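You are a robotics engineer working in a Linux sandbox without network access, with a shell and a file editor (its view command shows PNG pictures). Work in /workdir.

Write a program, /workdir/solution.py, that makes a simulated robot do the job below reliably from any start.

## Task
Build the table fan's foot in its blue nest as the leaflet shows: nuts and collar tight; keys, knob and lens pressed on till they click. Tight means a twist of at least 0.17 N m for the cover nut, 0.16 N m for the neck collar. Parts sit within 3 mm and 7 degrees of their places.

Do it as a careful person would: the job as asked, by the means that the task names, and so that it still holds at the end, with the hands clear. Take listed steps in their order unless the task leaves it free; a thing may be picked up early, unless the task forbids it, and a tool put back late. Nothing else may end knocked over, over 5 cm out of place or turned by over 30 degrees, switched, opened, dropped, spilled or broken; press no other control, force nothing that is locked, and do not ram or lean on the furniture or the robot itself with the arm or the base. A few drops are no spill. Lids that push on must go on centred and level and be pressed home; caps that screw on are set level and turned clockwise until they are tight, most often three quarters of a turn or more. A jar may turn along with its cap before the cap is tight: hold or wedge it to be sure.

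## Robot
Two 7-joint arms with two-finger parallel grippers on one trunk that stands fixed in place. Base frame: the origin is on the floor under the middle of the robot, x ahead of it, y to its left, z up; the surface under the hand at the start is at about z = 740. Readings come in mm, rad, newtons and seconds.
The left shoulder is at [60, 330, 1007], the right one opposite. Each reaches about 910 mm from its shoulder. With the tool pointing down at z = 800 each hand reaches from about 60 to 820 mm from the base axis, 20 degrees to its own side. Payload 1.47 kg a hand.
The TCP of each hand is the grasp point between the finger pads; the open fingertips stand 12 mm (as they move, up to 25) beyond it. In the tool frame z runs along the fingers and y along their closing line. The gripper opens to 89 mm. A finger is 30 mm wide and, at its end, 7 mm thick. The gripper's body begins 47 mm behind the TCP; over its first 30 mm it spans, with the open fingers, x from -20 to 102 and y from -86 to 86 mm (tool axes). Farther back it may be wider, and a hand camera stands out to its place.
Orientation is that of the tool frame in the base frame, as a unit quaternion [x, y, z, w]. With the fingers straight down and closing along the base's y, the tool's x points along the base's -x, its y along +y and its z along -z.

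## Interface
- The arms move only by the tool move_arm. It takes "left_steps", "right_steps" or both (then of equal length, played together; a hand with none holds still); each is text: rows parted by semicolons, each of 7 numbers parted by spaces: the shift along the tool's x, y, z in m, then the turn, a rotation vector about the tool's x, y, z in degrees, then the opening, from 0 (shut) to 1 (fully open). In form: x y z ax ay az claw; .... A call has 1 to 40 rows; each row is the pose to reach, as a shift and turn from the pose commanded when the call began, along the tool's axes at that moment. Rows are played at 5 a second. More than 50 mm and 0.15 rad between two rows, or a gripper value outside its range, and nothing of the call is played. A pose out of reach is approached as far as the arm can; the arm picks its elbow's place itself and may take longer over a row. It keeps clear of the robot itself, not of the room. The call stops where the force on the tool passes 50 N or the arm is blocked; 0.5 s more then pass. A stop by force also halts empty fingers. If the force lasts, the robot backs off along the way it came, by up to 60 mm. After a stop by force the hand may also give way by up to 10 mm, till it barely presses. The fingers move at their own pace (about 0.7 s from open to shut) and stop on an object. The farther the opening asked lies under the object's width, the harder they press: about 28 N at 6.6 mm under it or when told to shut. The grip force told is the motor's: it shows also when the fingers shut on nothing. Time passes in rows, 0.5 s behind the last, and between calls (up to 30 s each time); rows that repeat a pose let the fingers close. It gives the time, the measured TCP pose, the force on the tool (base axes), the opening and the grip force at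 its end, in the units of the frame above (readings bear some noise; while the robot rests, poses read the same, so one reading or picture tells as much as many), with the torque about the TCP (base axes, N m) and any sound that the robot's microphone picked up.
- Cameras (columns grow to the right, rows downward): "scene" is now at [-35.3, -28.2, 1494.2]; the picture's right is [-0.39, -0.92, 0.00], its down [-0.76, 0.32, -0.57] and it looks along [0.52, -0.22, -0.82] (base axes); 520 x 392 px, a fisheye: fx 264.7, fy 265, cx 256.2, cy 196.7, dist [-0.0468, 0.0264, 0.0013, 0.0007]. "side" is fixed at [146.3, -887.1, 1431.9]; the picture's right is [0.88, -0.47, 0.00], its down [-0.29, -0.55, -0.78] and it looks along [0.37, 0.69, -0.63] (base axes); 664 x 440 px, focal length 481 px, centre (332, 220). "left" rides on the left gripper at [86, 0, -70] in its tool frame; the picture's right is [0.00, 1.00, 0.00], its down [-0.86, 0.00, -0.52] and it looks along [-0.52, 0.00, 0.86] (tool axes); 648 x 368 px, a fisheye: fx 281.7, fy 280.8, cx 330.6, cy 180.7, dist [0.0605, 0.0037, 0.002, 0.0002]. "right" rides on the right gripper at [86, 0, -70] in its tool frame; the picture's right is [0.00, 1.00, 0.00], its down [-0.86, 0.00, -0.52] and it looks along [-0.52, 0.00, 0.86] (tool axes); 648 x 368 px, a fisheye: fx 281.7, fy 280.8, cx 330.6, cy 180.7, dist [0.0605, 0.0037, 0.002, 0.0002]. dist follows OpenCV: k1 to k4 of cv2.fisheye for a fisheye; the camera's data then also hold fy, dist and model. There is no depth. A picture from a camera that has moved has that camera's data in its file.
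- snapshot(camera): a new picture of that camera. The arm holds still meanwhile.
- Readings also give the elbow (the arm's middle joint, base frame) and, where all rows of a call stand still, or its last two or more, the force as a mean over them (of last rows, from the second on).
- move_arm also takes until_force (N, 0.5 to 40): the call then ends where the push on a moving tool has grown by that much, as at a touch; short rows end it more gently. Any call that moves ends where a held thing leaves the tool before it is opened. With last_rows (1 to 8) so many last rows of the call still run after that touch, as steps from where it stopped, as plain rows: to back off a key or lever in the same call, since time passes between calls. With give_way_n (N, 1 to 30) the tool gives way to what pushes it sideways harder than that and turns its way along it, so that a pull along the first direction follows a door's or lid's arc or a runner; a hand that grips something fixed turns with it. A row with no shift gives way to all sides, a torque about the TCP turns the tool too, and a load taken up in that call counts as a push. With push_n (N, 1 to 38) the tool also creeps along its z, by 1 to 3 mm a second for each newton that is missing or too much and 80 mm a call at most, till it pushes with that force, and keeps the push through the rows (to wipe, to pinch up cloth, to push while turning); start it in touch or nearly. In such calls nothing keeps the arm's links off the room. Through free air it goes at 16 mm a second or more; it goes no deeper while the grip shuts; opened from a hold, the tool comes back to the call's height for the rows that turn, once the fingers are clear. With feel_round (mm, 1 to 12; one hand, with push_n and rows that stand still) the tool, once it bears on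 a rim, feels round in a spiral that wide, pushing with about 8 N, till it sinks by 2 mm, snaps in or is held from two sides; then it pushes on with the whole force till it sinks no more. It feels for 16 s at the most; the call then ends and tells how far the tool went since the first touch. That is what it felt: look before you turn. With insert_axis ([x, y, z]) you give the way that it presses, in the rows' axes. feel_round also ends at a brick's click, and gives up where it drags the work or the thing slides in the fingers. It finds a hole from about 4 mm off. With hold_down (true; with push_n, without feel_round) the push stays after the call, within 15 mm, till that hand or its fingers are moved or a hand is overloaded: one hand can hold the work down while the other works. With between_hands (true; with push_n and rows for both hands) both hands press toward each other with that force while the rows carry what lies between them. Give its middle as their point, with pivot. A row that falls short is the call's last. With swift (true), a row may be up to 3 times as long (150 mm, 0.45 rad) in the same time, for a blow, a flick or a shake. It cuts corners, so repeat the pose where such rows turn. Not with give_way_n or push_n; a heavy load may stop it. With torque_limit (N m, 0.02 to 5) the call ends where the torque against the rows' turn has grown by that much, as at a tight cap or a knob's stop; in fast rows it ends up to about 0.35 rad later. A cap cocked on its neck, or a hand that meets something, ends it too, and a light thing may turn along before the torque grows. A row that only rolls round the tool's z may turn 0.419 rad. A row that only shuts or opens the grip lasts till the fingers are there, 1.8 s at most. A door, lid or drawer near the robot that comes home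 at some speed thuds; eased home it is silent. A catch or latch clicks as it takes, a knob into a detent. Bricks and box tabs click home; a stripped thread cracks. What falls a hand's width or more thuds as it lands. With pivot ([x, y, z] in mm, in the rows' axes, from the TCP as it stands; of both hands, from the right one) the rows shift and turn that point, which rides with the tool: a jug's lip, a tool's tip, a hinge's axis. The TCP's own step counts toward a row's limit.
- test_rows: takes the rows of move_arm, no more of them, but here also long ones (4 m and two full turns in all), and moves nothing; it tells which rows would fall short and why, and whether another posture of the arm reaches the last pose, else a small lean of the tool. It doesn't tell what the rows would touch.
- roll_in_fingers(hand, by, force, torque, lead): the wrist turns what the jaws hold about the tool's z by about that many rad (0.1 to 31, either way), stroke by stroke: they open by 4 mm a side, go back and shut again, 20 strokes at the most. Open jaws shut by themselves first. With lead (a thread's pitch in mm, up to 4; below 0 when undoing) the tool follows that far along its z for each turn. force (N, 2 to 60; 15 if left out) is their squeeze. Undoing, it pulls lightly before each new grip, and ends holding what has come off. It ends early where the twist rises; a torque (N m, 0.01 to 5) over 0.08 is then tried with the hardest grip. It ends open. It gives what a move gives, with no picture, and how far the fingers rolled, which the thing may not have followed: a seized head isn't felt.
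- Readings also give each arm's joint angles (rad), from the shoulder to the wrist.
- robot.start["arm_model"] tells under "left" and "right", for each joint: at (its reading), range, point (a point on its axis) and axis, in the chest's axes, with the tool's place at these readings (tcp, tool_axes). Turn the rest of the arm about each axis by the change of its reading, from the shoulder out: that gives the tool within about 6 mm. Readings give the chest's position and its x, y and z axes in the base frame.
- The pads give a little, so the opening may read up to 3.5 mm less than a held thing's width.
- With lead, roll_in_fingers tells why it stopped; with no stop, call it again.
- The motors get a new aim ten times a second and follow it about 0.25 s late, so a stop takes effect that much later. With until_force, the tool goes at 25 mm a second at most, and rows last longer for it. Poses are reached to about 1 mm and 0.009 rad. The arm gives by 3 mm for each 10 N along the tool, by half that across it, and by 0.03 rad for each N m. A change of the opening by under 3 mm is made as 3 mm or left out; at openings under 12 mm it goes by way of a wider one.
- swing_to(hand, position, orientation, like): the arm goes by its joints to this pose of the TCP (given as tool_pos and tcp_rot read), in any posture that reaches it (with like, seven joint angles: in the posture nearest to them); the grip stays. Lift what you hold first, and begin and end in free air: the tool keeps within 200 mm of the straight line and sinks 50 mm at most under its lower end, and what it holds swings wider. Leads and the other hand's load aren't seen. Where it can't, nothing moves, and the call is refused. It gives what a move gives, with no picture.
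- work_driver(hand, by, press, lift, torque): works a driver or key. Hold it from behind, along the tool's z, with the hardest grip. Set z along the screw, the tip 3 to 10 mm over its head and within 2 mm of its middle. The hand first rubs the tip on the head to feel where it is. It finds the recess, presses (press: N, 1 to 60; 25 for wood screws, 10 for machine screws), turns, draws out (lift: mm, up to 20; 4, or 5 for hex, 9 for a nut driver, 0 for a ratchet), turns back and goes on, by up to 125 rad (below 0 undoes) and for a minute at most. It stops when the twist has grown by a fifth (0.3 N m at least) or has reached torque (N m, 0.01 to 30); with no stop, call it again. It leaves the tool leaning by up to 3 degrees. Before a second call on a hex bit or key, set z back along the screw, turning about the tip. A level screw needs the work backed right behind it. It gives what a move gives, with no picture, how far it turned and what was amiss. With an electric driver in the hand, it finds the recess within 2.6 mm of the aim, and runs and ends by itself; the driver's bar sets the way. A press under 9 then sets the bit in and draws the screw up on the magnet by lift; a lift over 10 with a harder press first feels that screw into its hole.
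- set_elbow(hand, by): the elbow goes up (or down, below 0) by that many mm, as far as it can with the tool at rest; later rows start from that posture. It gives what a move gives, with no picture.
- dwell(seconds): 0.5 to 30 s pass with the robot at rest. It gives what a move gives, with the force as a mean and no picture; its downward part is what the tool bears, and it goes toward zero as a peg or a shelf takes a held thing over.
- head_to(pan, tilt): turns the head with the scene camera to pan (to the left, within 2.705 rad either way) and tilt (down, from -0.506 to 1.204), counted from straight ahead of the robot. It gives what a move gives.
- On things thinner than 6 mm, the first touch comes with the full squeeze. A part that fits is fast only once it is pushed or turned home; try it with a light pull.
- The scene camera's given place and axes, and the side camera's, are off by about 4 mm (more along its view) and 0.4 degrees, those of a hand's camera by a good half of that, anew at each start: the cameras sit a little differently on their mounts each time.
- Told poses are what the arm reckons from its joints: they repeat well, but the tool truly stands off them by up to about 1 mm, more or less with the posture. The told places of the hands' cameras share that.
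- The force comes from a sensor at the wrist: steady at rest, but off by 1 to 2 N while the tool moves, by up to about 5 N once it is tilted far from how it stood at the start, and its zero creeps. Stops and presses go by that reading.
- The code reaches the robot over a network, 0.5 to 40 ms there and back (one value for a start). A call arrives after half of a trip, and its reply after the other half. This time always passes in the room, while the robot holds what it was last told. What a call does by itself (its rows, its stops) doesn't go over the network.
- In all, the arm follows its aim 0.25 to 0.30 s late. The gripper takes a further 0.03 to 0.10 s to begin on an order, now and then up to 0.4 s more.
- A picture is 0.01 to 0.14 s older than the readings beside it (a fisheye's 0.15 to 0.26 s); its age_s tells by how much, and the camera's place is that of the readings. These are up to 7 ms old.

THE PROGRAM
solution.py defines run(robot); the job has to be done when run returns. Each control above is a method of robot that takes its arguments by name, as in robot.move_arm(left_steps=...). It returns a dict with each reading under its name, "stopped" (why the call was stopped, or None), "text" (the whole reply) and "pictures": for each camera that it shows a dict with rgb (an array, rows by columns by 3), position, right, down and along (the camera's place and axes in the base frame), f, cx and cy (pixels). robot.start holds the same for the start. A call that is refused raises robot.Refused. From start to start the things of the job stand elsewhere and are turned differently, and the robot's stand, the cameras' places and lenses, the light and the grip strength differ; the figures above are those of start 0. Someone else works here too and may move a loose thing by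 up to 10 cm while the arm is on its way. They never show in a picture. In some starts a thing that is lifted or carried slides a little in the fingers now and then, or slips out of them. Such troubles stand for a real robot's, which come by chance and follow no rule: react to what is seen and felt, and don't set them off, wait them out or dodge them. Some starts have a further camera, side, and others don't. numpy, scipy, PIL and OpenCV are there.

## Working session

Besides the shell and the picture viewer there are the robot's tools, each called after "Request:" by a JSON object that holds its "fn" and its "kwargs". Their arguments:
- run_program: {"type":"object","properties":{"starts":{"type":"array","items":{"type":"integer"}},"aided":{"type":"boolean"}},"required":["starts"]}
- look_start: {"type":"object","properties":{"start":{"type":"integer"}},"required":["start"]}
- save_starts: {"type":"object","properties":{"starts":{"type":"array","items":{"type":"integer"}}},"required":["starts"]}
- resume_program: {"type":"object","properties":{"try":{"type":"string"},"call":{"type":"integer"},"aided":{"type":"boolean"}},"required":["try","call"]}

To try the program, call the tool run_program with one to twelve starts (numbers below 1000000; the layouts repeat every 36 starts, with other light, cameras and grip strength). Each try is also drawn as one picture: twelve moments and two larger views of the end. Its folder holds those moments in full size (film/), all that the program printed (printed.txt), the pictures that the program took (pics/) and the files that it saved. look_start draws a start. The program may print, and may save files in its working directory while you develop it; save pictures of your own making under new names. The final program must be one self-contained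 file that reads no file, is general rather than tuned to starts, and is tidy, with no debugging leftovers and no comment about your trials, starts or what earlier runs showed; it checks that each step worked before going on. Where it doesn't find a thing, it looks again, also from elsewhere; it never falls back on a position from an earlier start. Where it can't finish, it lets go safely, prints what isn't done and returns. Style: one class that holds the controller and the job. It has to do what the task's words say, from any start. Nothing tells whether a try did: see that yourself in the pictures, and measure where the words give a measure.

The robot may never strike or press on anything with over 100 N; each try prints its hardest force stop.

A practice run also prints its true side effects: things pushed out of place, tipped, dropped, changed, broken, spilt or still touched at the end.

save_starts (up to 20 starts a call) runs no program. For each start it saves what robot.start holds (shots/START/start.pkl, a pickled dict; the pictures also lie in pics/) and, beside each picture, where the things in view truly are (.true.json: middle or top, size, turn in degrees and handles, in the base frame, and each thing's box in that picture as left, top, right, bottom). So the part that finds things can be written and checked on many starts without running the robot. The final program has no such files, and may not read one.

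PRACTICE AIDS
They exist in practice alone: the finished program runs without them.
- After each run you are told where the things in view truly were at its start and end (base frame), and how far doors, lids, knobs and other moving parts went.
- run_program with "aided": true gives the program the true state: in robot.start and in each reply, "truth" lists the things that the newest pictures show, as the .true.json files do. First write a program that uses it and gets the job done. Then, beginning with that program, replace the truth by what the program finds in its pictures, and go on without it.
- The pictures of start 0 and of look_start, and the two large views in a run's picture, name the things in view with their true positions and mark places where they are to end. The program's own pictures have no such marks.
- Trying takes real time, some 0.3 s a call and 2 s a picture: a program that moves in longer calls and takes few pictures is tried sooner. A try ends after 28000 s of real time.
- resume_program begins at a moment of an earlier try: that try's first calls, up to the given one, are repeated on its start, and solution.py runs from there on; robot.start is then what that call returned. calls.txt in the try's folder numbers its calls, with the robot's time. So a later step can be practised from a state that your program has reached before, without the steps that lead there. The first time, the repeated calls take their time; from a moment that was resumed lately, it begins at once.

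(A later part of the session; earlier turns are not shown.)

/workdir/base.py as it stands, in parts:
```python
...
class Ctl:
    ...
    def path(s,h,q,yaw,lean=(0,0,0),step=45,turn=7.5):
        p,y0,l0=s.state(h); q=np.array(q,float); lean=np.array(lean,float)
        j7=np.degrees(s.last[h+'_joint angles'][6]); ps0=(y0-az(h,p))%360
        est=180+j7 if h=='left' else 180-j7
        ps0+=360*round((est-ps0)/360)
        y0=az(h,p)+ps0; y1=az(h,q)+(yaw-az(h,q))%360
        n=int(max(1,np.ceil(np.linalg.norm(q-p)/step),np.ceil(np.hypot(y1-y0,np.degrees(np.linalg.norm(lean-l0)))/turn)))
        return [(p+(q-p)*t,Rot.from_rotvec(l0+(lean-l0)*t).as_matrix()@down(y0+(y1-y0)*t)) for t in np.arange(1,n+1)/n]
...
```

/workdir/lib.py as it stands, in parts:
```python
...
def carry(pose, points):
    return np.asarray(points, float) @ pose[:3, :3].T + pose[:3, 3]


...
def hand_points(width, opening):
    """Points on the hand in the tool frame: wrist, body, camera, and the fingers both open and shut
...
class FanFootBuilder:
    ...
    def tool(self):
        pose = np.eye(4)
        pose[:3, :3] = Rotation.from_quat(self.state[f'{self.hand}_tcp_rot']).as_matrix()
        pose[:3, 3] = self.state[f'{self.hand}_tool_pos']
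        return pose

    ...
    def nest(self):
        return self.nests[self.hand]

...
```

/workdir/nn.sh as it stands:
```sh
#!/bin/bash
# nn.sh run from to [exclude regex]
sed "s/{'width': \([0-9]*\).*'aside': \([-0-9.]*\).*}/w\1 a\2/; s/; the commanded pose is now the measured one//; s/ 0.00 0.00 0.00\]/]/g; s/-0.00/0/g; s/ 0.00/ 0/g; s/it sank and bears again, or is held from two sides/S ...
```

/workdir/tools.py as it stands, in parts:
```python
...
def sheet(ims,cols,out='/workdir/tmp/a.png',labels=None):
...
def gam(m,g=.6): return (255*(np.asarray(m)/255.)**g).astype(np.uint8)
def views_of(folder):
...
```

Request:
{"fn": "run_program", "kwargs": {"starts": [0,3,7,12,19,22,24,25,27,31,32,33]}}

```text
start 0: the program ran to its end; ended at 1540 s after 825 calls; force stops 0; side effects: none; picture: runs/023_start0/film.png
truly, at the start (base frame, mm): iron weight middle [523.0, 175.0, 750.0], turned -124.0 degrees; iron weight middle [609.0, 160.0, 750.0], turned -4.0 degrees; run capacitor middle [685.0, -110.0, 756.0], turned 7.0 degrees; terminal block middle [373.0, 51.0, 749.0], turned 143.0 degrees; speed switch middle [698.0, 136.0, 764.0], turned -76.0 degrees; clockwork timer middle [721.0, -2.0, 766.0], turned 58.0 degrees; pilot lamp middle [536.0, 108.0, 763.0], turned -107.0 degrees; top cover middle [555.0, -372.0, 770.0], turned -90.0 degrees; trim ring middle [413.0, -543.0, 744.0], turned 177.0 degrees; neck tube middle [394.0, -438.0, 775.0], turned 173.0 degrees; cover nut middle [620.0, 82.0, 746.0], turned -110.0 degrees; cover nut middle [435.0, 98.0, 746.0], turned 125.0 degrees; piano key middle [650.0, -2.0, 747.0], turned -113.0 degrees; piano key middle [404.0, -135.0, 747.0], turned -162.0 degrees; piano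 key middle [424.0, -213.0, 747.0], turned -116.0 degrees; piano key middle [420.0, -378.0, 747.0], turned -168.0 degrees
truly, at the end (base frame, mm): iron weight middle [523.0, 175.0, 750.0], turned -124.0 degrees; iron weight middle [609.0, 160.0, 750.0], turned -4.0 degrees; run capacitor middle [697.0, -100.0, 756.0], turned 22.0 degrees; terminal block middle [373.0, 51.0, 749.0], turned 143.0 degrees; speed switch middle [696.0, 139.0, 764.0], turned -61.0 degrees; clockwork timer middle [721.0, -2.0, 766.0], turned 58.0 degrees; pilot lamp middle [535.0, 339.0, 763.0], turned -84.0 degrees; top cover middle [555.0, -372.0, 770.0], turned -90.0 degrees; trim ring middle [413.0, -543.0, 744.0], turned 177.0 degrees; neck tube middle [394.0, -438.0, 775.0], turned 173.0 degrees; cover nut middle [496.0, -541.0, 746.0], turned -178.0 degrees; cover nut middle [435.0, 98.0, 746.0], turned 125.0 degrees; piano key middle [536.0, 299.0, 747.0], turned -100.0 degrees; piano key middle [404.0, -135.0, 747.0], turned -162.0 degrees; piano key middle [424.0, -213.0, 747.0], turned -116.0 degrees; piano key middle [456.0, -582.0, 747.0], turned 145.0 degrees
built 0 real 1501 cpu 119

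start 3: the program ran to its end; ended at 354 s after 211 calls; force stops 0; side effects: fb key yellow is still touched; picture: runs/023_start3/film.png
truly, at the start (base frame, mm): iron weight middle [614.0, 145.0, 750.0], turned 85.0 degrees; iron weight middle [455.0, 293.0, 750.0], turned 174.0 degrees; run capacitor middle [442.0, 146.0, 756.0], turned 92.0 degrees; terminal block middle [396.0, 218.0, 749.0], turned -151.0 degrees; speed switch middle [517.0, 139.0, 764.0], turned -38.0 degrees; clockwork timer middle [563.0, 379.0, 766.0], turned -119.0 degrees; pilot lamp middle [669.0, 175.0, 763.0], turned -95.0 degrees; top cover middle [608.0, -268.0, 770.0], turned -171.0 degrees; trim ring middle [533.0, -420.0, 744.0], turned 86.0 degrees; neck tube middle [402.0, -483.0, 775.0], turned -174.0 degrees; cover nut middle [364.0, 172.0, 746.0], turned 179.0 degrees; cover nut middle [515.0, 231.0, 746.0], turned 122.0 degrees; piano key middle [322.0, 56.0, 747.0], turned -57.0 degrees; piano key middle [681.0, 140.0, 747.0], turned 96.0 degrees; piano key middle [631.0, -150.0, 747.0], turned 86.0 degrees; piano key middle [393.0, -270.0, 747.0], turned -151.0 degrees
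truly, at the end (base frame, mm): iron weight middle [614.0, 145.0, 750.0], turned 85.0 degrees; iron weight middle [455.0, 293.0, 750.0], turned 174.0 degrees; run capacitor middle [442.0, 146.0, 756.0], turned 92.0 degrees; terminal block middle [396.0, 218.0, 749.0], turned -151.0 degrees; speed switch middle [517.0, 139.0, 764.0], turned -38.0 degrees; clockwork timer middle [563.0, 379.0, 766.0], turned -119.0 degrees; pilot lamp middle [669.0, 175.0, 763.0], turned -95.0 degrees; top cover middle [608.0, -268.0, 770.0], turned -171.0 degrees; trim ring middle [533.0, -420.0, 744.0], turned 86.0 degrees; neck tube middle [402.0, -483.0, 775.0], turned -174.0 degrees; cover nut middle [604.0, 70.0, 746.0], turned 172.0 degrees; cover nut middle [515.0, 231.0, 746.0], turned 122.0 degrees; piano key middle [322.0, 56.0, 747.0], turned -57.0 degrees; piano key middle [681.0, 140.0, 747.0], turned 96.0 degrees; piano key middle [595.0, 291.0, 870.0], turned -3.0 degrees; piano key middle [393.0, -270.0, 747.0], turned -151.0 degrees
The hand is not clear yet: the arm was stopped: out of reach
The hand is not clear yet: the arm was stopped: out of reach
The hand is not clear yet: the arm was stopped: out of reach
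built 0 real 468 cpu 50

start 7: the program ran to its end; ended at 1285 s after 688 calls; force stops 0; side effects: none; picture: runs/023_start7/film.png
truly, at the start (base frame, mm): iron weight middle [468.0, -136.0, 750.0], turned -105.0 degrees; iron weight middle [465.0, 276.0, 750.0], turned -49.0 degrees; run capacitor middle [717.0, 103.0, 756.0], turned 116.0 degrees; terminal block middle [768.0, 21.0, 749.0], turned 107.0 degrees; speed switch middle [542.0, 146.0, 764.0], turned 0.0 degrees; clockwork timer middle [706.0, 315.0, 766.0], turned 141.0 degrees; pilot lamp middle [619.0, 181.0, 763.0], turned -44.0 degrees; top cover middle [708.0, -400.0, 770.0], turned 92.0 degrees; trim ring middle [590.0, -448.0, 744.0], turned -161.0 degrees; neck tube middle [500.0, -415.0, 775.0], turned -106.0 degrees; cover nut middle [560.0, -301.0, 746.0], turned -51.0 degrees; cover nut middle [545.0, 254.0, 746.0], turned -72.0 degrees; piano key middle [622.0, 92.0, 747.0], turned 48.0 degrees; piano key middle [421.0, 10.0, 747.0], turned 45.0 degrees; piano key middle [705.0, -169.0, 747.0], turned -87.0 degrees; piano key middle [425.0, 213.0, 747.0], turned 80.0 degrees
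truly, at the end (base frame, mm): iron weight middle [468.0, -136.0, 750.0], turned -105.0 degrees; iron weight middle [465.0, 276.0, 750.0], turned -49.0 degrees; run capacitor middle [484.0, -540.0, 756.0], turned 71.0 degrees; terminal block middle [547.0, 239.0, 749.0], turned 74.0 degrees; speed switch middle [542.0, 146.0, 764.0], turned 0.0 degrees; clockwork timer middle [546.0, 320.0, 766.0], turned -173.0 degrees; pilot lamp middle [546.0, 381.0, 763.0], turned -15.0 degrees; top cover middle [708.0, -400.0, 770.0], turned 92.0 degrees; trim ring middle [590.0, -448.0, 744.0], turned -161.0 degrees; neck tube middle [500.0, -415.0, 775.0], turned -106.0 degrees; cover nut middle [560.0, -301.0, 746.0], turned -51.0 degrees; cover nut middle [583.0, 235.0, 746.0], turned -86.0 degrees; piano key middle [622.0, 92.0, 747.0], turned 48.0 degrees; piano key middle [421.0, 10.0, 747.0], turned 45.0 degrees; piano key middle [705.0, -180.0, 747.0], turned -162.0 degrees; piano key middle [425.0, 213.0, 747.0], turned 80.0 degrees
built 0 real 1221 cpu 81

start 12: the program ran to its end; ended at 1846 s after 983 calls; force stops 0; side effects: none; picture: runs/023_start12/film.png
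truly, at the start (base frame, mm): iron weight middle [402.0, 342.0, 750.0], turned -114.0 degrees; iron weight middle [747.0, 361.0, 750.0], turned 11.0 degrees; run capacitor middle [525.0, 325.0, 756.0], turned 135.0 degrees; terminal block middle [408.0, 440.0, 749.0], turned 118.0 degrees; speed switch middle [755.0, 44.0, 764.0], turned -81.0 degrees; clockwork timer middle [728.0, 139.0, 766.0], turned 167.0 degrees; pilot lamp middle [435.0, 283.0, 763.0], turned 72.0 degrees; top cover middle [670.0, -238.0, 770.0], turned -90.0 degrees; trim ring middle [420.0, -331.0, 744.0], turned 93.0 degrees; neck tube middle [554.0, -242.0, 775.0], turned -16.0 degrees; cover nut middle [705.0, 279.0, 746.0], turned 54.0 degrees; cover nut middle [503.0, 479.0, 746.0], turned 151.0 degrees; piano key middle [649.0, -69.0, 747.0], turned 138.0 degrees; piano key middle [505.0, -119.0, 747.0], turned 34.0 degrees; piano key middle [389.0, 66.0, 747.0], turned -41.0 degrees; piano key middle [451.0, -145.0, 747.0], turned -124.0 degrees
truly, at the end (base frame, mm): iron weight middle [402.0, 342.0, 750.0], turned -114.0 degrees; iron weight middle [747.0, 361.0, 750.0], turned 11.0 degrees; run capacitor middle [556.0, 351.0, 756.0], turned 90.0 degrees; terminal block middle [517.0, 430.0, 749.0], turned 102.0 degrees; speed switch middle [755.0, 44.0, 764.0], turned -81.0 degrees; clockwork timer middle [616.0, 270.0, 766.0], turned 170.0 degrees; pilot lamp middle [536.0, 251.0, 763.0], turned 67.0 degrees; top cover middle [670.0, -238.0, 770.0], turned -90.0 degrees; trim ring middle [420.0, -331.0, 744.0], turned 93.0 degrees; neck tube middle [535.0, -270.0, 775.0], turned -29.0 degrees; cover nut middle [705.0, 279.0, 746.0], turned 54.0 degrees; cover nut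 middle [495.0, 489.0, 746.0], turned 133.0 degrees; piano key middle [649.0, -69.0, 747.0], turned 138.0 degrees; piano key middle [505.0, -119.0, 747.0], turned 34.0 degrees; piano key middle [555.0, -409.0, 747.0], turned -12.0 degrees; piano key middle [535.0, -351.0, 747.0], turned -97.0 degrees
built 0 real 1652 cpu 103

start 19: the program ran to its end; ended at 1526 s after 797 calls; force stops 0; side effects: none; picture: runs/023_start19/film.png
truly, at the start (base frame, mm): iron weight middle [394.0, 315.0, 750.0], turned -64.0 degrees; iron weight middle [712.0, 216.0, 750.0], turned -106.0 degrees; run capacitor middle [657.0, -217.0, 756.0], turned 179.0 degrees; terminal block middle [387.0, 43.0, 749.0], turned 157.0 degrees; speed switch middle [601.0, 148.0, 764.0], turned -7.0 degrees; clockwork timer middle [446.0, 144.0, 766.0], turned 82.0 degrees; pilot lamp middle [602.0, 232.0, 763.0], turned -81.0 degrees; top cover middle [685.0, -431.0, 770.0], turned -138.0 degrees; trim ring middle [498.0, -488.0, 744.0], turned -121.0 degrees; neck tube middle [382.0, -417.0, 775.0], turned -125.0 degrees; cover nut middle [462.0, -194.0, 746.0], turned 117.0 degrees; cover nut middle [715.0, 343.0, 746.0], turned -162.0 degrees; piano key middle [366.0, -10.0, 747.0], turned 87.0 degrees; piano key middle [375.0, 174.0, 747.0], turned -60.0 degrees; piano key middle [353.0, -280.0, 747.0], turned 85.0 degrees; piano key middle [664.0, -21.0, 747.0], turned 110.0 degrees
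truly, at the end (base frame, mm): iron weight middle [394.0, 315.0, 750.0], turned -64.0 degrees; iron weight middle [712.0, 216.0, 750.0], turned -106.0 degrees; run capacitor middle [539.0, -230.0, 750.0], turned 106.0 degrees; terminal block middle [537.0, 310.0, 749.0], turned 96.0 degrees; speed switch middle [601.0, 148.0, 764.0], turned -7.0 degrees; clockwork timer middle [514.0, 250.0, 766.0], turned 82.0 degrees; pilot lamp middle [535.0, 410.0, 763.0], turned -70.0 degrees; top cover middle [685.0, -431.0, 770.0], turned -138.0 degrees; trim ring middle [498.0, -488.0, 744.0], turned -121.0 degrees; neck tube middle [382.0, -417.0, 775.0], turned -125.0 degrees; cover nut middle [462.0, -194.0, 746.0], turned 117.0 degrees; cover nut middle [573.0, 391.0, 746.0], turned -146.0 degrees; piano key middle [515.0, 110.0, 747.0], turned 146.0 degrees; piano key middle [385.0, 81.0, 747.0], turned -56.0 degrees; piano key middle [353.0, -280.0, 747.0], turned 85.0 degrees; piano key middle [664.0, -21.0, 747.0], turned 110.0 degrees
built 0 real 1440 cpu 101

start 22: the program ran to its end; ended at 1294 s after 700 calls; force stops 0; side effects: fb lens is still touched; picture: runs/023_start22/film.png
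truly, at the start (base frame, mm): iron weight middle [730.0, 200.0, 750.0], turned -43.0 degrees; iron weight middle [464.0, 261.0, 750.0], turned 72.0 degrees; run capacitor middle [478.0, -26.0, 756.0], turned -127.0 degrees; terminal block middle [591.0, 384.0, 749.0], turned 97.0 degrees; speed switch middle [787.0, 356.0, 764.0], turned 167.0 degrees; clockwork timer middle [553.0, 266.0, 766.0], turned -66.0 degrees; pilot lamp middle [661.0, 176.0, 763.0], turned 63.0 degrees; top cover middle [720.0, -320.0, 770.0], turned -79.0 degrees; trim ring middle [738.0, -50.0, 744.0], turned -41.0 degrees; neck tube middle [682.0, -125.0, 775.0], turned -86.0 degrees; cover nut middle [687.0, 278.0, 746.0], turned -4.0 degrees; cover nut middle [484.0, 180.0, 746.0], turned -119.0 degrees; piano key middle [454.0, 35.0, 747.0], turned 24.0 degrees; piano key middle [744.0, 99.0, 747.0], turned 148.0 degrees; piano key middle [579.0, -258.0, 747.0], turned 55.0 degrees; piano key middle [521.0, 346.0, 747.0], turned -159.0 degrees
truly, at the end (base frame, mm): iron weight middle [730.0, 200.0, 750.0], turned -43.0 degrees; iron weight middle [464.0, 261.0, 750.0], turned 72.0 degrees; run capacitor middle [505.0, -200.0, 756.0], turned -68.0 degrees; terminal block middle [567.0, 420.0, 749.0], turned 99.0 degrees; speed switch middle [787.0, 356.0, 764.0], turned 167.0 degrees; clockwork timer middle [553.0, 266.0, 766.0], turned -66.0 degrees; pilot lamp middle [524.0, 440.0, 763.0], turned 96.0 degrees; top cover middle [720.0, -320.0, 770.0], turned -79.0 degrees; trim ring middle [738.0, -50.0, 744.0], turned -41.0 degrees; neck tube middle [682.0, -125.0, 775.0], turned -86.0 degrees; cover nut middle [687.0, 278.0, 746.0], turned -4.0 degrees; cover nut middle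 [484.0, 180.0, 746.0], turned -119.0 degrees; piano key middle [528.0, 396.0, 747.0], turned 12.0 degrees; piano key middle [545.0, -481.0, 747.0], turned 73.0 degrees; piano key middle [579.0, -258.0, 747.0], turned 55.0 degrees; piano key middle [521.0, 346.0, 747.0], turned -159.0 degrees
The hand is not clear yet: the arm was stopped: out of reach
The hand is not clear yet: the arm was stopped: out of reach
The hand is not clear yet: the arm was stopped: out of reach
built 0 real 1275 cpu 81

start 24: the program ran to its end; ended at 1751 s after 923 calls; force stops 0; side effects: none; picture: runs/023_start24/film.png
truly, at the start (base frame, mm): iron weight middle [669.0, 262.0, 750.0], turned 138.0 degrees; iron weight middle [670.0, 120.0, 750.0], turned -176.0 degrees; run capacitor middle [562.0, 513.0, 756.0], turned -168.0 degrees; terminal block middle [608.0, 325.0, 749.0], turned 80.0 degrees; speed switch middle [431.0, 369.0, 764.0], turned 81.0 degrees; clockwork timer middle [527.0, 279.0, 766.0], turned -176.0 degrees; pilot lamp middle [714.0, 418.0, 763.0], turned 172.0 degrees; top cover middle [631.0, -211.0, 770.0], turned -86.0 degrees; trim ring middle [394.0, -325.0, 744.0], turned -131.0 degrees; neck tube middle [515.0, -228.0, 775.0], turned -65.0 degrees; cover nut middle [461.0, 265.0, 746.0], turned 85.0 degrees; cover nut middle [412.0, 54.0, 746.0], turned -132.0 degrees; piano key middle [655.0, -16.0, 747.0], turned 58.0 degrees; piano key middle [380.0, 127.0, 747.0], turned 117.0 degrees; piano key middle [669.0, 39.0, 747.0], turned -165.0 degrees; piano key middle [506.0, 418.0, 747.0], turned -126.0 degrees
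truly, at the end (base frame, mm): iron weight middle [669.0, 262.0, 750.0], turned 138.0 degrees; iron weight middle [670.0, 120.0, 750.0], turned -176.0 degrees; run capacitor middle [556.0, 613.0, 756.0], turned -154.0 degrees; terminal block middle [608.0, 325.0, 749.0], turned 80.0 degrees; speed switch middle [535.0, 530.0, 764.0], turned 111.0 degrees; clockwork timer middle [527.0, 279.0, 766.0], turned -176.0 degrees; pilot lamp middle [616.0, 230.0, 763.0], turned 165.0 degrees; top cover middle [631.0, -211.0, 770.0], turned -86.0 degrees; trim ring middle [394.0, -325.0, 744.0], turned -131.0 degrees; neck tube middle [595.0, -410.0, 775.0], turned -84.0 degrees; cover nut middle [495.0, 489.0, 746.0], turned 137.0 degrees; cover nut middle [412.0, 54.0, 746.0], turned -132.0 degrees; piano key middle [655.0, -16.0, 747.0], turned 58.0 degrees; piano key middle [595.0, 270.0, 749.0], turned -2.0 degrees; piano key middle [475.0, 531.0, 747.0], turned -61.0 degrees; piano key middle [506.0, 418.0, 747.0], turned -126.0 degrees
built 0 real 1693 cpu 150

start 25: the program ran to its end; ended at 1583 s after 818 calls; force stops 0; side effects: fb key yellow on the floor; picture: runs/023_start25/film.png
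truly, at the start (base frame, mm): iron weight middle [662.0, 152.0, 750.0], turned 62.0 degrees; iron weight middle [445.0, 158.0, 750.0], turned -146.0 degrees; run capacitor middle [382.0, 158.0, 756.0], turned 79.0 degrees; terminal block middle [733.0, 110.0, 749.0], turned 10.0 degrees; speed switch middle [457.0, 405.0, 764.0], turned 9.0 degrees; clockwork timer middle [462.0, 272.0, 766.0], turned -51.0 degrees; pilot lamp middle [536.0, 162.0, 763.0], turned -53.0 degrees; top cover middle [563.0, -330.0, 770.0], turned -81.0 degrees; trim ring middle [711.0, 11.0, 744.0], turned 124.0 degrees; neck tube middle [379.0, -195.0, 775.0], turned 49.0 degrees; cover nut middle [659.0, 298.0, 746.0], turned -9.0 degrees; cover nut middle [569.0, 241.0, 746.0], turned -132.0 degrees; piano key middle [746.0, -169.0, 747.0], turned -81.0 degrees; piano key middle [405.0, -124.0, 747.0], turned -134.0 degrees; piano key middle [707.0, -257.0, 747.0], turned 90.0 degrees; piano key middle [409.0, -273.0, 747.0], turned 112.0 degrees
truly, at the end (base frame, mm): iron weight middle [662.0, 152.0, 750.0], turned 62.0 degrees; iron weight middle [445.0, 158.0, 750.0], turned -146.0 degrees; run capacitor middle [574.0, 429.0, 756.0], turned 6.0 degrees; terminal block middle [733.0, 110.0, 749.0], turned 10.0 degrees; speed switch middle [516.0, 410.0, 764.0], turned -82.0 degrees; clockwork timer middle [462.0, 272.0, 766.0], turned -51.0 degrees; pilot lamp middle [523.0, 332.0, 746.0], turned -89.0 degrees; top cover middle [563.0, -330.0, 770.0], turned -81.0 degrees; trim ring middle [711.0, 11.0, 744.0], turned 124.0 degrees; neck tube middle [379.0, -195.0, 775.0], turned 49.0 degrees; cover nut middle [659.0, 298.0, 746.0], turned -9.0 degrees; cover nut middle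 [569.0, 241.0, 746.0], turned -132.0 degrees; piano key middle [746.0, -169.0, 747.0], turned -81.0 degrees; piano key middle [537.0, 310.0, 747.0], turned 0.0 degrees; piano key middle [92.0, 673.0, 7.0], turned 144.0 degrees; piano key middle [409.0, -273.0, 747.0], turned 112.0 degrees
built 0 real 1532 cpu 139

start 27: the program ran to its end; ended at 1488 s after 791 calls; force stops 0; side effects: none; picture: runs/023_start27/film.png
truly, at the start (base frame, mm): iron weight middle [555.0, 228.0, 750.0], turned 148.0 degrees; iron weight middle [726.0, 344.0, 750.0], turned 88.0 degrees; run capacitor middle [347.0, 68.0, 756.0], turned 126.0 degrees; terminal block middle [630.0, -37.0, 749.0], turned 144.0 degrees; speed switch middle [444.0, 253.0, 764.0], turned 66.0 degrees; clockwork timer middle [465.0, 449.0, 766.0], turned -44.0 degrees; pilot lamp middle [373.0, 284.0, 763.0], turned 114.0 degrees; top cover middle [595.0, -255.0, 770.0], turned -80.0 degrees; trim ring middle [498.0, -458.0, 744.0], turned 23.0 degrees; neck tube middle [338.0, -190.0, 775.0], turned -143.0 degrees; cover nut middle [361.0, 220.0, 746.0], turned -29.0 degrees; cover nut middle [597.0, 363.0, 746.0], turned -113.0 degrees; piano key middle [646.0, -99.0, 747.0], turned -132.0 degrees; piano key middle [654.0, 168.0, 747.0], turned 18.0 degrees; piano key middle [387.0, -257.0, 747.0], turned -68.0 degrees; piano key middle [355.0, -78.0, 747.0], turned 32.0 degrees
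truly, at the end (base frame, mm): iron weight middle [555.0, 228.0, 750.0], turned 148.0 degrees; iron weight middle [726.0, 344.0, 750.0], turned 88.0 degrees; run capacitor middle [583.0, 474.0, 756.0], turned 111.0 degrees; terminal block middle [486.0, 228.0, 747.0], turned -95.0 degrees; speed switch middle [444.0, 253.0, 764.0], turned 66.0 degrees; clockwork timer middle [504.0, 441.0, 766.0], turned -73.0 degrees; pilot lamp middle [583.0, 321.0, 763.0], turned 130.0 degrees; top cover middle [595.0, -255.0, 770.0], turned -80.0 degrees; trim ring middle [498.0, -458.0, 744.0], turned 23.0 degrees; neck tube middle [338.0, -190.0, 775.0], turned -143.0 degrees; cover nut middle [361.0, 220.0, 746.0], turned -29.0 degrees; cover nut middle [547.0, 441.0, 751.0], turned -81.0 degrees; piano key middle [566.0, 159.0, 747.0], turned -26.0 degrees; piano key middle [625.0, 162.0, 747.0], turned 79.0 degrees; piano key middle [387.0, -257.0, 747.0], turned -68.0 degrees; piano key middle [355.0, -78.0, 747.0], turned 32.0 degrees
built 0 real 1415 cpu 99

start 31: the program ran to its end; ended at 1440 s after 757 calls; force stops 0; side effects: none; picture: runs/023_start31/film.png
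truly, at the start (base frame, mm): iron weight middle [527.0, 270.0, 750.0], turned 36.0 degrees; iron weight middle [880.0, 292.0, 750.0], turned -147.0 degrees; run capacitor middle [719.0, 382.0, 756.0], turned -86.0 degrees; terminal block middle [746.0, 52.0, 749.0], turned -74.0 degrees; speed switch middle [689.0, 269.0, 764.0], turned -123.0 degrees; clockwork timer middle [489.0, 348.0, 766.0], turned 15.0 degrees; pilot lamp middle [724.0, 437.0, 763.0], turned -74.0 degrees; top cover middle [684.0, -212.0, 770.0], turned -21.0 degrees; trim ring middle [718.0, -63.0, 744.0], turned 127.0 degrees; neck tube middle [530.0, -121.0, 775.0], turned 169.0 degrees; cover nut middle [459.0, -26.0, 746.0], turned 163.0 degrees; cover nut middle [788.0, 212.0, 746.0], turned -178.0 degrees; piano key middle [427.0, 53.0, 747.0], turned 20.0 degrees; piano key middle [523.0, -176.0, 747.0], turned -109.0 degrees; piano key middle [466.0, -83.0, 747.0], turned 152.0 degrees; piano key middle [567.0, 347.0, 747.0], turned 61.0 degrees
truly, at the end (base frame, mm): iron weight middle [527.0, 270.0, 750.0], turned 36.0 degrees; iron weight middle [880.0, 292.0, 750.0], turned -147.0 degrees; run capacitor middle [565.0, 491.0, 756.0], turned -161.0 degrees; terminal block middle [746.0, 52.0, 749.0], turned -74.0 degrees; speed switch middle [485.0, 531.0, 764.0], turned -63.0 degrees; clockwork timer middle [489.0, 348.0, 766.0], turned 15.0 degrees; pilot lamp middle [572.0, 391.0, 746.0], turned -90.0 degrees; top cover middle [684.0, -212.0, 770.0], turned -21.0 degrees; trim ring middle [718.0, -63.0, 744.0], turned 127.0 degrees; neck tube middle [586.0, -410.0, 775.0], turned 165.0 degrees; cover nut middle [561.0, -306.0, 746.0], turned 143.0 degrees; cover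 nut middle [788.0, 212.0, 746.0], turned -178.0 degrees; piano key middle [525.0, 431.0, 747.0], turned 96.0 degrees; piano key middle [523.0, -176.0, 747.0], turned -109.0 degrees; piano key middle [466.0, -83.0, 747.0], turned 152.0 degrees; piano key middle [563.0, 369.0, 747.0], turned 1.0 degrees
built 0 real 1413 cpu 115

start 32: the program ran to its end; ended at 1475 s after 771 calls; force stops 0; side effects: none; picture: runs/023_start32/film.png
truly, at the start (base frame, mm): iron weight middle [562.0, 212.0, 750.0], turned -159.0 degrees; iron weight middle [695.0, 163.0, 750.0], turned -158.0 degrees; run capacitor middle [629.0, 313.0, 756.0], turned -172.0 degrees; terminal block middle [740.0, 252.0, 749.0], turned 107.0 degrees; speed switch middle [398.0, 138.0, 764.0], turned -92.0 degrees; clockwork timer middle [406.0, 384.0, 766.0], turned 131.0 degrees; pilot lamp middle [441.0, 264.0, 763.0], turned -53.0 degrees; top cover middle [647.0, -403.0, 770.0], turned 61.0 degrees; trim ring middle [405.0, -383.0, 744.0], turned -82.0 degrees; neck tube middle [399.0, -277.0, 775.0], turned 79.0 degrees; cover nut middle [529.0, 301.0, 746.0], turned 47.0 degrees; cover nut middle [706.0, -15.0, 746.0], turned 20.0 degrees; piano key middle [710.0, 53.0, 747.0], turned 113.0 degrees; piano key middle [447.0, 198.0, 747.0], turned 62.0 degrees; piano key middle [408.0, -74.0, 747.0], turned -15.0 degrees; piano key middle [372.0, 229.0, 747.0], turned -155.0 degrees
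truly, at the end (base frame, mm): iron weight middle [562.0, 212.0, 750.0], turned -159.0 degrees; iron weight middle [695.0, 163.0, 750.0], turned -158.0 degrees; run capacitor middle [558.0, 451.0, 750.0], turned -55.0 degrees; terminal block middle [578.0, 300.0, 749.0], turned 91.0 degrees; speed switch middle [398.0, 138.0, 764.0], turned -92.0 degrees; clockwork timer middle [517.0, 401.0, 785.0], turned 101.0 degrees; pilot lamp middle [536.0, 340.0, 763.0], turned -40.0 degrees; top cover middle [647.0, -403.0, 770.0], turned 61.0 degrees; trim ring middle [405.0, -383.0, 744.0], turned -82.0 degrees; neck tube middle [399.0, -277.0, 775.0], turned 79.0 degrees; cover nut middle [535.0, 421.0, 746.0], turned 126.0 degrees; cover nut middle [706.0, -15.0, 746.0], turned 20.0 degrees; piano key middle [515.0, 408.0, 749.0], turned -47.0 degrees; piano key middle [508.0, 435.0, 749.0], turned -154.0 degrees; piano key middle [408.0, -74.0, 747.0], turned -15.0 degrees; piano key middle [372.0, 229.0, 747.0], turned -155.0 degrees
built 0 real 1390 cpu 102

start 33: the program ran to its end; ended at 1514 s after 803 calls; force stops 0; side effects: none; picture: runs/023_start33/film.png
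truly, at the start (base frame, mm): iron weight middle [856.0, 176.0, 750.0], turned 24.0 degrees; iron weight middle [814.0, 281.0, 750.0], turned -48.0 degrees; run capacitor middle [555.0, 319.0, 756.0], turned -95.0 degrees; terminal block middle [727.0, 97.0, 749.0], turned 143.0 degrees; speed switch middle [533.0, 147.0, 764.0], turned 153.0 degrees; clockwork timer middle [701.0, 201.0, 766.0], turned -75.0 degrees; pilot lamp middle [504.0, 216.0, 763.0], turned 51.0 degrees; top cover middle [680.0, -390.0, 770.0], turned -99.0 degrees; trim ring middle [451.0, -367.0, 744.0], turned -122.0 degrees; neck tube middle [539.0, -374.0, 775.0], turned 58.0 degrees; cover nut middle [642.0, 407.0, 746.0], turned -21.0 degrees; cover nut middle [483.0, 284.0, 746.0], turned 147.0 degrees; piano key middle [496.0, -308.0, 747.0], turned -109.0 degrees; piano key middle [452.0, 152.0, 747.0], turned 72.0 degrees; piano key middle [827.0, -134.0, 747.0], turned 54.0 degrees; piano key middle [765.0, -85.0, 747.0], turned 5.0 degrees
truly, at the end (base frame, mm): iron weight middle [856.0, 176.0, 750.0], turned 24.0 degrees; iron weight middle [814.0, 281.0, 750.0], turned -48.0 degrees; run capacitor middle [495.0, 111.0, 756.0], turned 160.0 degrees; terminal block middle [727.0, 97.0, 749.0], turned 143.0 degrees; speed switch middle [555.0, 170.0, 764.0], turned 78.0 degrees; clockwork timer middle [701.0, 201.0, 766.0], turned -75.0 degrees; pilot lamp middle [501.0, 430.0, 746.0], turned 95.0 degrees; top cover middle [680.0, -390.0, 770.0], turned -99.0 degrees; trim ring middle [451.0, -367.0, 744.0], turned -122.0 degrees; neck tube middle [539.0, -374.0, 775.0], turned 58.0 degrees; cover nut middle [573.0, 410.0, 746.0], turned -11.0 degrees; cover nut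 middle [483.0, 284.0, 746.0], turned 147.0 degrees; piano key middle [496.0, -308.0, 747.0], turned -109.0 degrees; piano key middle [507.0, 451.0, 749.0], turned 11.0 degrees; piano key middle [635.0, 271.0, 747.0], turned 84.0 degrees; piano key middle [765.0, -85.0, 747.0], turned 5.0 degrees
built 0 real 1431 cpu 88
```

```bash
cd /workdir && for s in 0 3 7 12 19 22 24 25 27 31 32 33; do echo "== $s"; grep -h "TROUBLE" runs/023_start$s/notes.txt | sed 's/#[0-9]* TROUBLE//' | cut -c1-70 | head -9 | tr '\n' '|' | sed 's/  */ /g'; echo; done; ./nn.sh 023_start3 225 300 '^$' 220 | head -30
```

```text
== 0
 529.5 never turned| 753.2 the tube is not between the fingers| 818.8 the fingers met something on the way to the capacitor| 956.7 never turned|1399.4 the fingers met something on the way to the collar|
== 3
 188.7 the fingers met something on the way to the nut| 328.3 the arm was stopped: out of reach| 330.8 it found no way there; nothing moved| 333.5 it found no way there; nothing moved| 335.9 it found no way there; nothing moved| 338.6 it found no way there; nothing moved| 341.3 it found no way there; nothing moved| 344.0 it found no way there; nothing moved| 346.5 it found no way there; nothing moved|
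== 7
 329.6 the nut was not gripped well| 400.8 the fingers met something on the way to the yellow key| 434.6 the blue key is not between the fingers| 467.0 the tube is not between the fingers|1117.4 the lens is not between the fingers|
== 12
1709.4 the lens was not gripped well|
== 19
 410.9 the fingers met something on the way to the red key| 456.4 the white key is not between the fingers| 495.3 the tube is not between the fingers| 611.2 the capacitor is not between the fingers|1331.0 the lens was not gripped well|
== 22
 136.9 the fingers met something on the way to the nut| 588.0 the fingers met something on the way to the tube|1283.0 the arm was stopped: out of reach|1285.9 it found no way there; nothing moved|
== 24
 544.8 the fingers met something on the way to the white key| 876.9 the capacitor is not between the fingers|1288.8 never turned|
== 25
 139.3 the fingers met something on the way to the nut| 413.7 the fingers met something on the way to the white key| 506.9 the yellow key slipped out| 552.1 the tube is not between the fingers|1576.3 the fingers met something on the way to the lamp|
== 27
 294.7 the fingers met something on the way to the nut| 774.1 the tube is not between the fingers|1070.9 the terminal block was not gripped well|1335.5 the fingers met something on the way to the lens|
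== 31
 435.8 the fingers met something on the way to the blue key|1202.8 never turned|1349.1 never turned|1432.7 the fingers met something on the way to the lamp|
== 32
 246.7 the fingers met something on the way to the nut| 373.8 the fingers met something on the way to the red key| 492.7 the fingers met something on the way to the white key| 537.9 the tube is not between the fingers|1467.7 the fingers met something on the way to the timer|
== 33
 444.0 the white key is not between the fingers| 647.1 the tube is not between the fingers| 950.3 never turned|1370.2 never turned|1508.0 the fingers met something on the way to the lamp|
 226.3 #109   astride [0.97 -0.10 0 0 0 -0.23] 0.78 [1.89 -0.16 0.94 0 0 -0.31] 0.70
 230.4 #113   gripped 24.10 [-0.50 0 0 0 0 0.29] 0.86 [0.07 0 -0.70 0 0 0.29]
 243.0 #119   set down [665.5 -130.7 740.6 0 0 146.7]
 246.8 #122 TURN yellow key left 23.70 55 True [665.5 -130.7 739.8 0 0 146.7] 4.02 123.43 1.03 20.65 1.56
 268.5 #132   astride [-0.85 0.12 0 0 0 0.33] 0.95 [-0.69 0.12 0.73 0 0 0.26] 0.86
 271.5 #135   gripped 24.10 [-0.34 0 0 0 0 -0.11] 0.99 [-0.09 0 0.66 -0.13 -0.04 -0.11]
 286.6 #142   set down [584.9 289.7 745.9 -0.02 -0.24 176.9]
```

```bash
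cd /workdir && for s in 0 3 7 19 22 24 25 27 31 32 33; do awk -v s=$s '/TURN/{t=$0} /LOOK/{l=$0} /TROUBLE the fingers met/{print s, substr(t,1,105); print "      ", substr(l,13,70)}' runs/023_start$s/notes.txt; done | sed 's/-\?0.00/0/g; s/  */ /g'; ./nn.sh 023_start3 300 332 '^$' 260 | head -12
```

```text
0 807.4 #434 TURN capacitor right 20 55 True [695.7 -101.7 739.6 0 0 21.56] 1.84 204.17 4.36 16.4
 LOOK capacitor 0 [0.77 0.13 -0.60 0 0 -0.45] 0.59
0 1381.1 #746 TURN collar left 44.00 55 True [594.9 79.0 740.2 0 0 -149.7] 5.52 281.07 8.90 15.32 6
 LOOK collar 0 [-0.56 -0.57 -0.60 0 0 0] 0.69
3 169.2 #85 TURN nut right 23.00 55 True [604.7 70.2 739.8 0 0 -30] 3.78 203.76 -8.36 137.07 10.0
 LOOK nut 0 [-0.57 -0.18 0 0 0 0] 0.78
7 387.4 #215 TURN yellow key right 23.70 55 True [704.6 -180.1 739.6 0 0 -161.8] 5.27 216.93 -2.30
 LOOK yellow key 0 [-0.71 0.21 -1.30 0 0 0.20] 0.72
19 395.6 #214 TURN red key left 23.70 55 True [515.3 110.1 739.3 0 0 -33.2] -7.64 358.26 -3.04 73.15 
 LOOK red key 0 [-0.36 0.36 0 0 0 -2.13] 0.64
22 120.5 #69 TURN nut left 23.00 55 True [687.1 277.0 739.8 0 0 0] 4.95 247.13 -7.81 60.31 3.17
 LOOK nut 0 [-0.53 -0.53 0 0 0 0] 0.75
22 558.8 #309 TURN tube left 25.00 55 True [682.1 -125.0 740.1 0 0 0] -3.89 113.98 -6.45 20.09 8.5
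 LOOK tube 0 [0.03 -0.53 0.30 0 0 0] 0.80
24 532.5 #285 TURN white key left 23.70 55 True [594.5 269.8 739.8 0 0 177.8] 4.39 331.42 10.09 57.27
 LOOK white key 1 [0.08 0.45 0 0 0 0.42] 0.75
25 116.3 #64 TURN nut left 23.00 55 True [569.5 240.9 739.9 0 0 0] -0.09 346.67 5.88 117.12 6.87
 LOOK nut 0 [-0.03 -0.06 0 0 0 0] 0.79
25 400.6 #202 TURN white key left 23.70 55 True [535.4 309.1 739.9 0 0 1.44] 4.07 382.03 1.41 112.26 
 LOOK white key 3 [-0.60 0.33 0 0 0 179.8] 0.60
25 1564.7 #807 TURN lamp left 12.00 -35 True [515.2 331.4 739.9 0 0 1.00] 0.81 102.76 -3.23 322.02 0.5
 LOOK lamp 1 [-0.04 1.45 0 0 0 11.22] 0.60
27 280.9 #150 TURN nut left 23.00 55 True [545.2 440.0 739.5 0 0 -172.1] -5.08 365.08 -4.74 56.09 0
 LOOK nut 1 [-0.11 0.16 0 0 0 -1.98] 0.45
27 1323.9 #698 TURN lens left 15.00 0 False [484.5 237.0 739.5 0 0 164.8] -2.88 290.40 5.75 249.19 1.3
 LOOK lens 1 [0.22 -3.11 0 0 0 4.71] 0.25
31 422.8 #224 TURN blue key left 23.70 55 True [564.4 370.4 739.6 0 0 -178.9] -3.60 356.52 -8.35 77
 LOOK blue key 0 [0.28 -0.08 0 0 0 -0.28] 0.77
31 1420.9 #746 TURN lamp left 12.00 -35 True [563.5 390.8 739.6 0 0 0.27] -6.46 51.74 -3.85 296.24 0.5
 LOOK lamp 1 [-1.74 0.53 0 0 0 0.08] 0.59
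32 232.0 #122 TURN nut left 23.00 55 True [535.6 420.5 740.0 0 0 0] -0.79 374.46 -0.73 60.48 2.49
 LOOK nut 2 [0.26 -0.43 0 0 0 167.1] 0.63
32 359.4 #194 TURN red key left 23.70 0 False [515.5 401.5 740.0 0 0 -172.9] -1.79 263.83 -4.10 260
 LOOK red key 1 [0.19 -0.10 0 0 0 -0.50] 0.73
32 482.6 #257 TURN white key left 18.70 0 False [507.8 435.2 740.0 0 0 25.17] 11.95 264.90 -3.46 256.
 LOOK white key 2 [-2.48 17.67 0 0 0 7.78] 0.35
32 1457.1 #759 TURN timer left 40 55 True [516.6 400.4 740.0 0 0 -79.1] 2.18 391.48 1.64 112.87 0.3
 LOOK timer 0 [-0.08 0.40 0 0 0 0.25] 0.67
33 1497.2 #792 TURN lamp left 12.00 -35 True [494.0 429.4 740.1 0 0 4.69] -8.00 114.08 -7.54 384.32 0.
 LOOK lamp 1 [-1.11 -0.04 0 0 0 -0.23] 0.51
 304.1 #152   LOOK yellow key 1 [-1.76 0.08 0 0 0 0.55] 0.74
 304.1 #152 TURN yellow key left 23.70 55 True [583.1 289.9 739.9 0 0 177.5] 1.90 342.40 1.76 23.99 0.10
 318.2 #159   astride [-0.15 -0.34 0 0 0 -0.48] 0.90 [-0.11 -0.42 0.44 0 0 -0.47] 0.90
 321.4 #162   gripped 24.10 [-0.02 0 0 0 0 0.10] 0.89 [-0.17 0 0.13 -0.10 -0.18 0.10]
 328.3 #167     >> left hand out of reach, approached as far as the arm can: row 1 (row 1: joint 6 at its end (1 is at the shoulder); short by 4.0 mm and 0.052 rad)
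 328.3 #167 TROUBLE the arm was stopped: out of reach
 330.1 #170     >> left hand out of reach, approached as far as the arm can: row 1 (row 1: joint 6 at its end (1 is at the shoulder); short by 4.0 mm and 0.052 rad)
 330.8 #171     >> left hand out of reach, approached as far as the arm can: row 1 (row 1: joint 6 at its end (1 is at the shoulder); short by 21.0 mm and 0.0 rad)
 330.8 #172 TROUBLE it found no way there; nothing moved
```

```bash
cd /workdir && cat > tmp/c3.py <<'EOF'
import sys,re; sys.path.insert(0,'/workdir')
from tools import *
from lib import *
np.set_printoptions(suppress=True,precision=1,linewidth=200)
ims=[];labs=[]
for s in (0,3,7,12,19,22,24,25,27,31,32,33):
    f=f'/workdir/runs/023_start{s}'; N=open(f+'/notes.txt').read().split('\n')
    T=[(float(l.split()[0]),l,N[i-1]) for i,l in enumerate(N) if 'TROUBLE' in l and sys.argv[1] in l]
    if not T: continue
    V,D=views_of(f)
    for t,l,p in T:
        v=[v for v in V if abs(v.time-t)<.11][-1]
        pts=carry(v.tool,hand_points(20,round(v.opening))); 
        print(s,t,l.split('the ')[-1][:14],v.tool[:3,3],'lean',round(np.degrees(np.arcsin(v.tool[2,0]))),'low',round(pts[:,2].min()-v.nest[2,3],1),'open',v.opening, p[p.find('>>'):][:90] if '>>' in p else '')
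        ims.append(gam(v.rgb,.8)[68:,165:495]); labs.append(f'{s} {t:.0f}')
sheet(ims[:20],5,labels=labs)
EOF
python3 tmp/c3.py "met something"
```

```text
0 818.8 capacitor [ 682.3 -106.6  782.8] lean 55 low 16.4 open 36.0 
0 1399.4 collar [583.   83.  772.8] lean 55 low 5.7 open 59.6 
3 188.7 nut [593.   61.4 782.4] lean 55 low 15.8 open 38.3 
7 400.8 yellow key [ 691.1 -183.9  785.4] lean 55 low 18.9 open 39.2 
19 410.9 red key [503.9 118.  775.9] lean 55 low 9.7 open 39.3 
22 136.9 nut [673.1 276.1 776.3] lean 55 low 9.6 open 39.2 
22 588.0 tube [ 672.6 -116.3  782.8] lean 55 low 16.1 open 39.2 
24 544.8 white key [577.7 272.  779.8] lean 55 low 13.1 open 39.3 
25 139.3 nut [555.4 243.8 790.6] lean 55 low 23.8 open 38.5 
25 413.7 white key [522.  309.3 776.1] lean 55 low 9.3 open 30.4 
25 1576.3 lamp [527.5 331.7 780.6] lean -35 low 11.4 open 22.8 
27 294.7 nut [530.7 438.3 774.7] lean 55 low 8.4 open 38.3 
27 1335.5 lens [484.8 237.2 778.3] lean 0 low 13.6 open 30.8 
31 435.8 blue key [550.3 369.8 775.9] lean 55 low 9.5 open 39.2 
31 1432.7 lamp [575.8 391.1 781.7] lean -35 low 12.8 open 28.0 
32 246.7 nut [522.2 417.7 776.3] lean 55 low 9.4 open 38.4 
32 373.8 red key [515.4 401.8 773.1] lean 0 low 7.7 open 40.1 
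32 492.7 white key [507.7 435.5 782.9] lean 0 low 17.4 open 34.7 
32 1467.7 timer [503.6 397.4 783.9] lean 55 low 17.1 open 56.1 
33 1508.0 lamp [505.4 430.9 788.4] lean -35 low 19.0 open 22.4 
```

View /workdir/tmp/a.png

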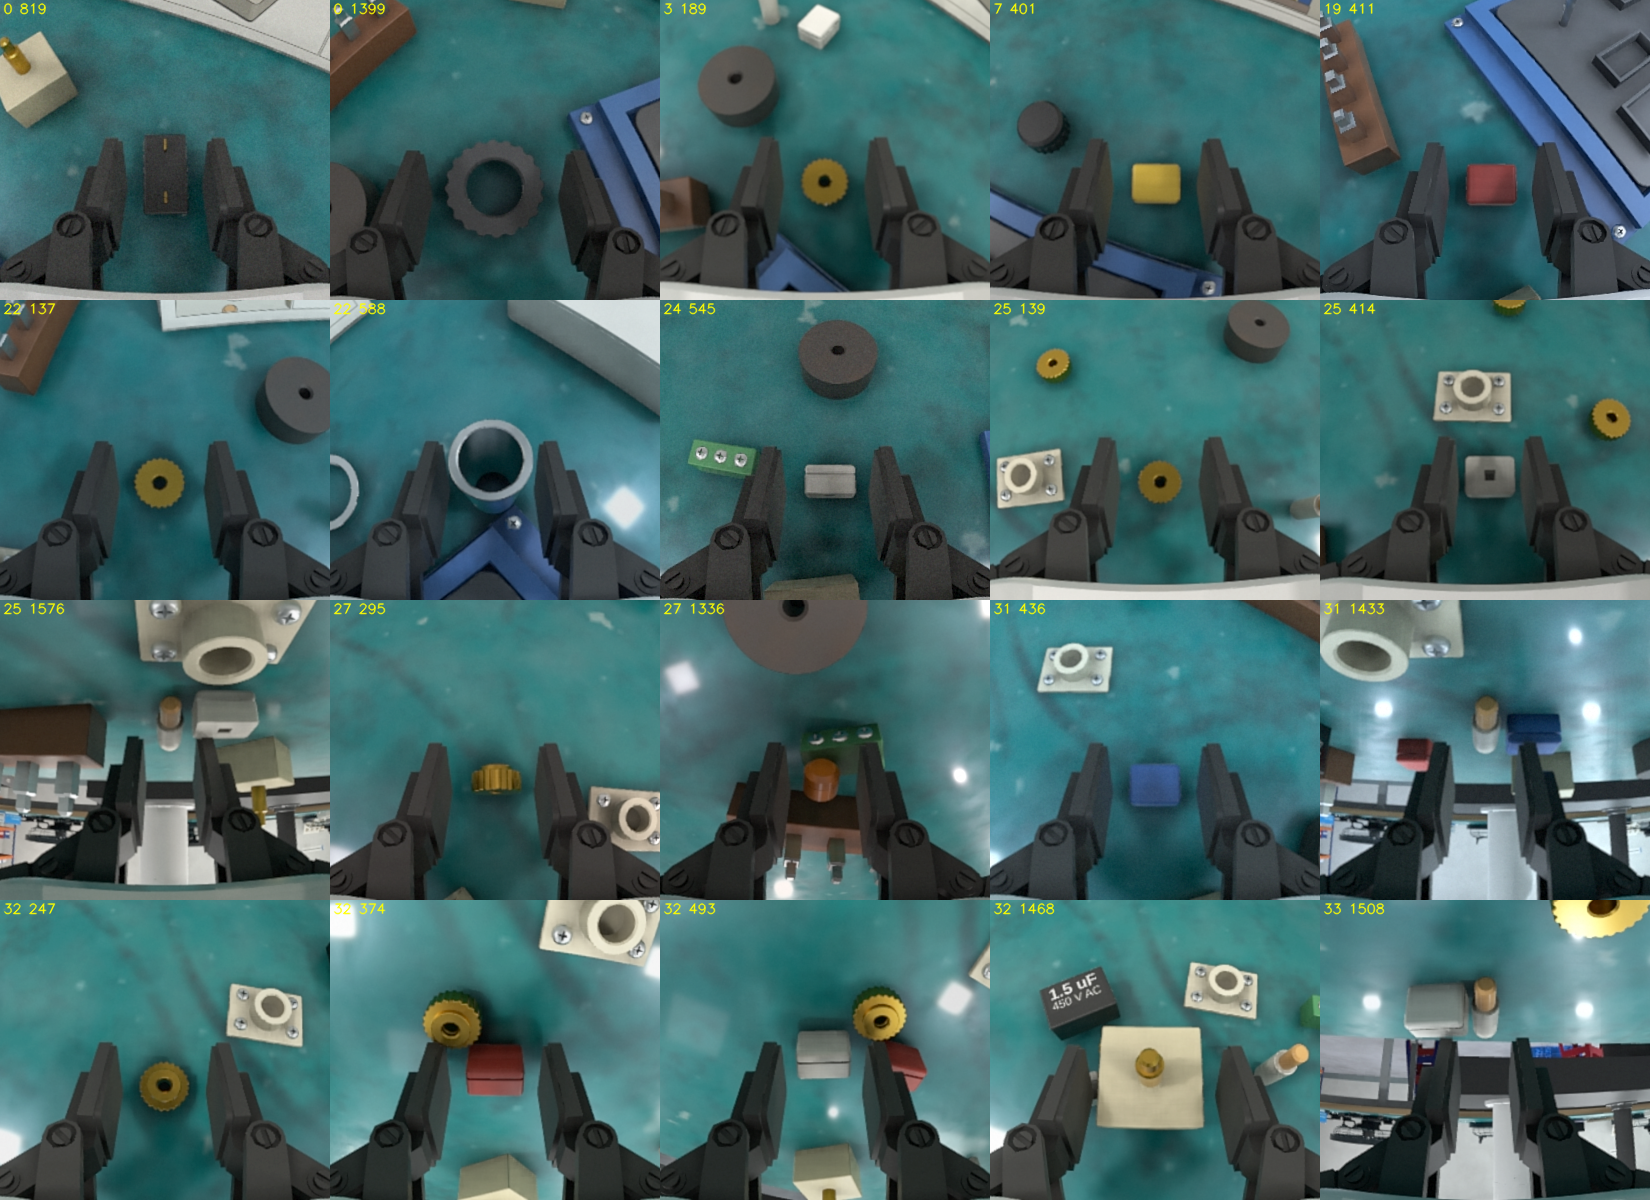

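```bash
cd /workdir && sed -i 's/sys.argv\[1\] in l/re.search(sys.argv[1],l)/' tmp/c3.py && python3 tmp/c3.py "not between|not gripped" | cut -c1-80
```

```text
0 753.2 fingers [ 393.6 -437.8  767. ] lean 0 low 2.1 open 40.8 
7 329.6 nut was not gr [604.  269.  770.4] lean 55 low 2.7 open 38.8 
7 434.6 fingers [424.6 213.3 768.4] lean 0 low 2.1 open 34.5 
7 467.0 fingers [ 500.  -416.3  767.1] lean 0 low 2.2 open 40.8 
7 1117.4 fingers [ 508.3 -263.9  768.7] lean 55 low 2.2 open 30.5 
12 1709.4 lens was not g [528.9 209.2 766.9] lean 0 low 1.4 open 26.8 
19 456.4 fingers [374.9 173.8 766.5] lean 0 low 0.4 open 34.9 
19 495.3 fingers [ 382.8 -416.2  768.4] lean 0 low 2.4 open 40.8 
19 611.2 fingers [ 547.2 -225.8  771.8] lean -35 low 1.6 open 54.1 
19 1331.0 lens was not g [ 428.7 -351.7  773.6] lean -35 low 3.5 open 30.8 
24 876.9 fingers [587.3 449.  770.7] lean 26 low 1.6 open 54.0 
25 552.1 fingers [ 379.3 -194.   766.7] lean 0 low 1.5 open 41.3 
27 774.1 fingers [ 339.  -189.2  767.2] lean 0 low 2.4 open 41.2 
27 1070.9 terminal block [524.7 300.6 765.1] lean 0 low 0.3 open 52.4 
32 537.9 fingers [ 398.7 -277.3  767. ] lean 0 low 1.7 open 40.8 
33 444.0 fingers [500.6 391.  769.6] lean 55 low 2.7 open 40.0 
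33 647.1 fingers [ 539.5 -373.9  767.2] lean 0 low 2.1 open 41.1 
```

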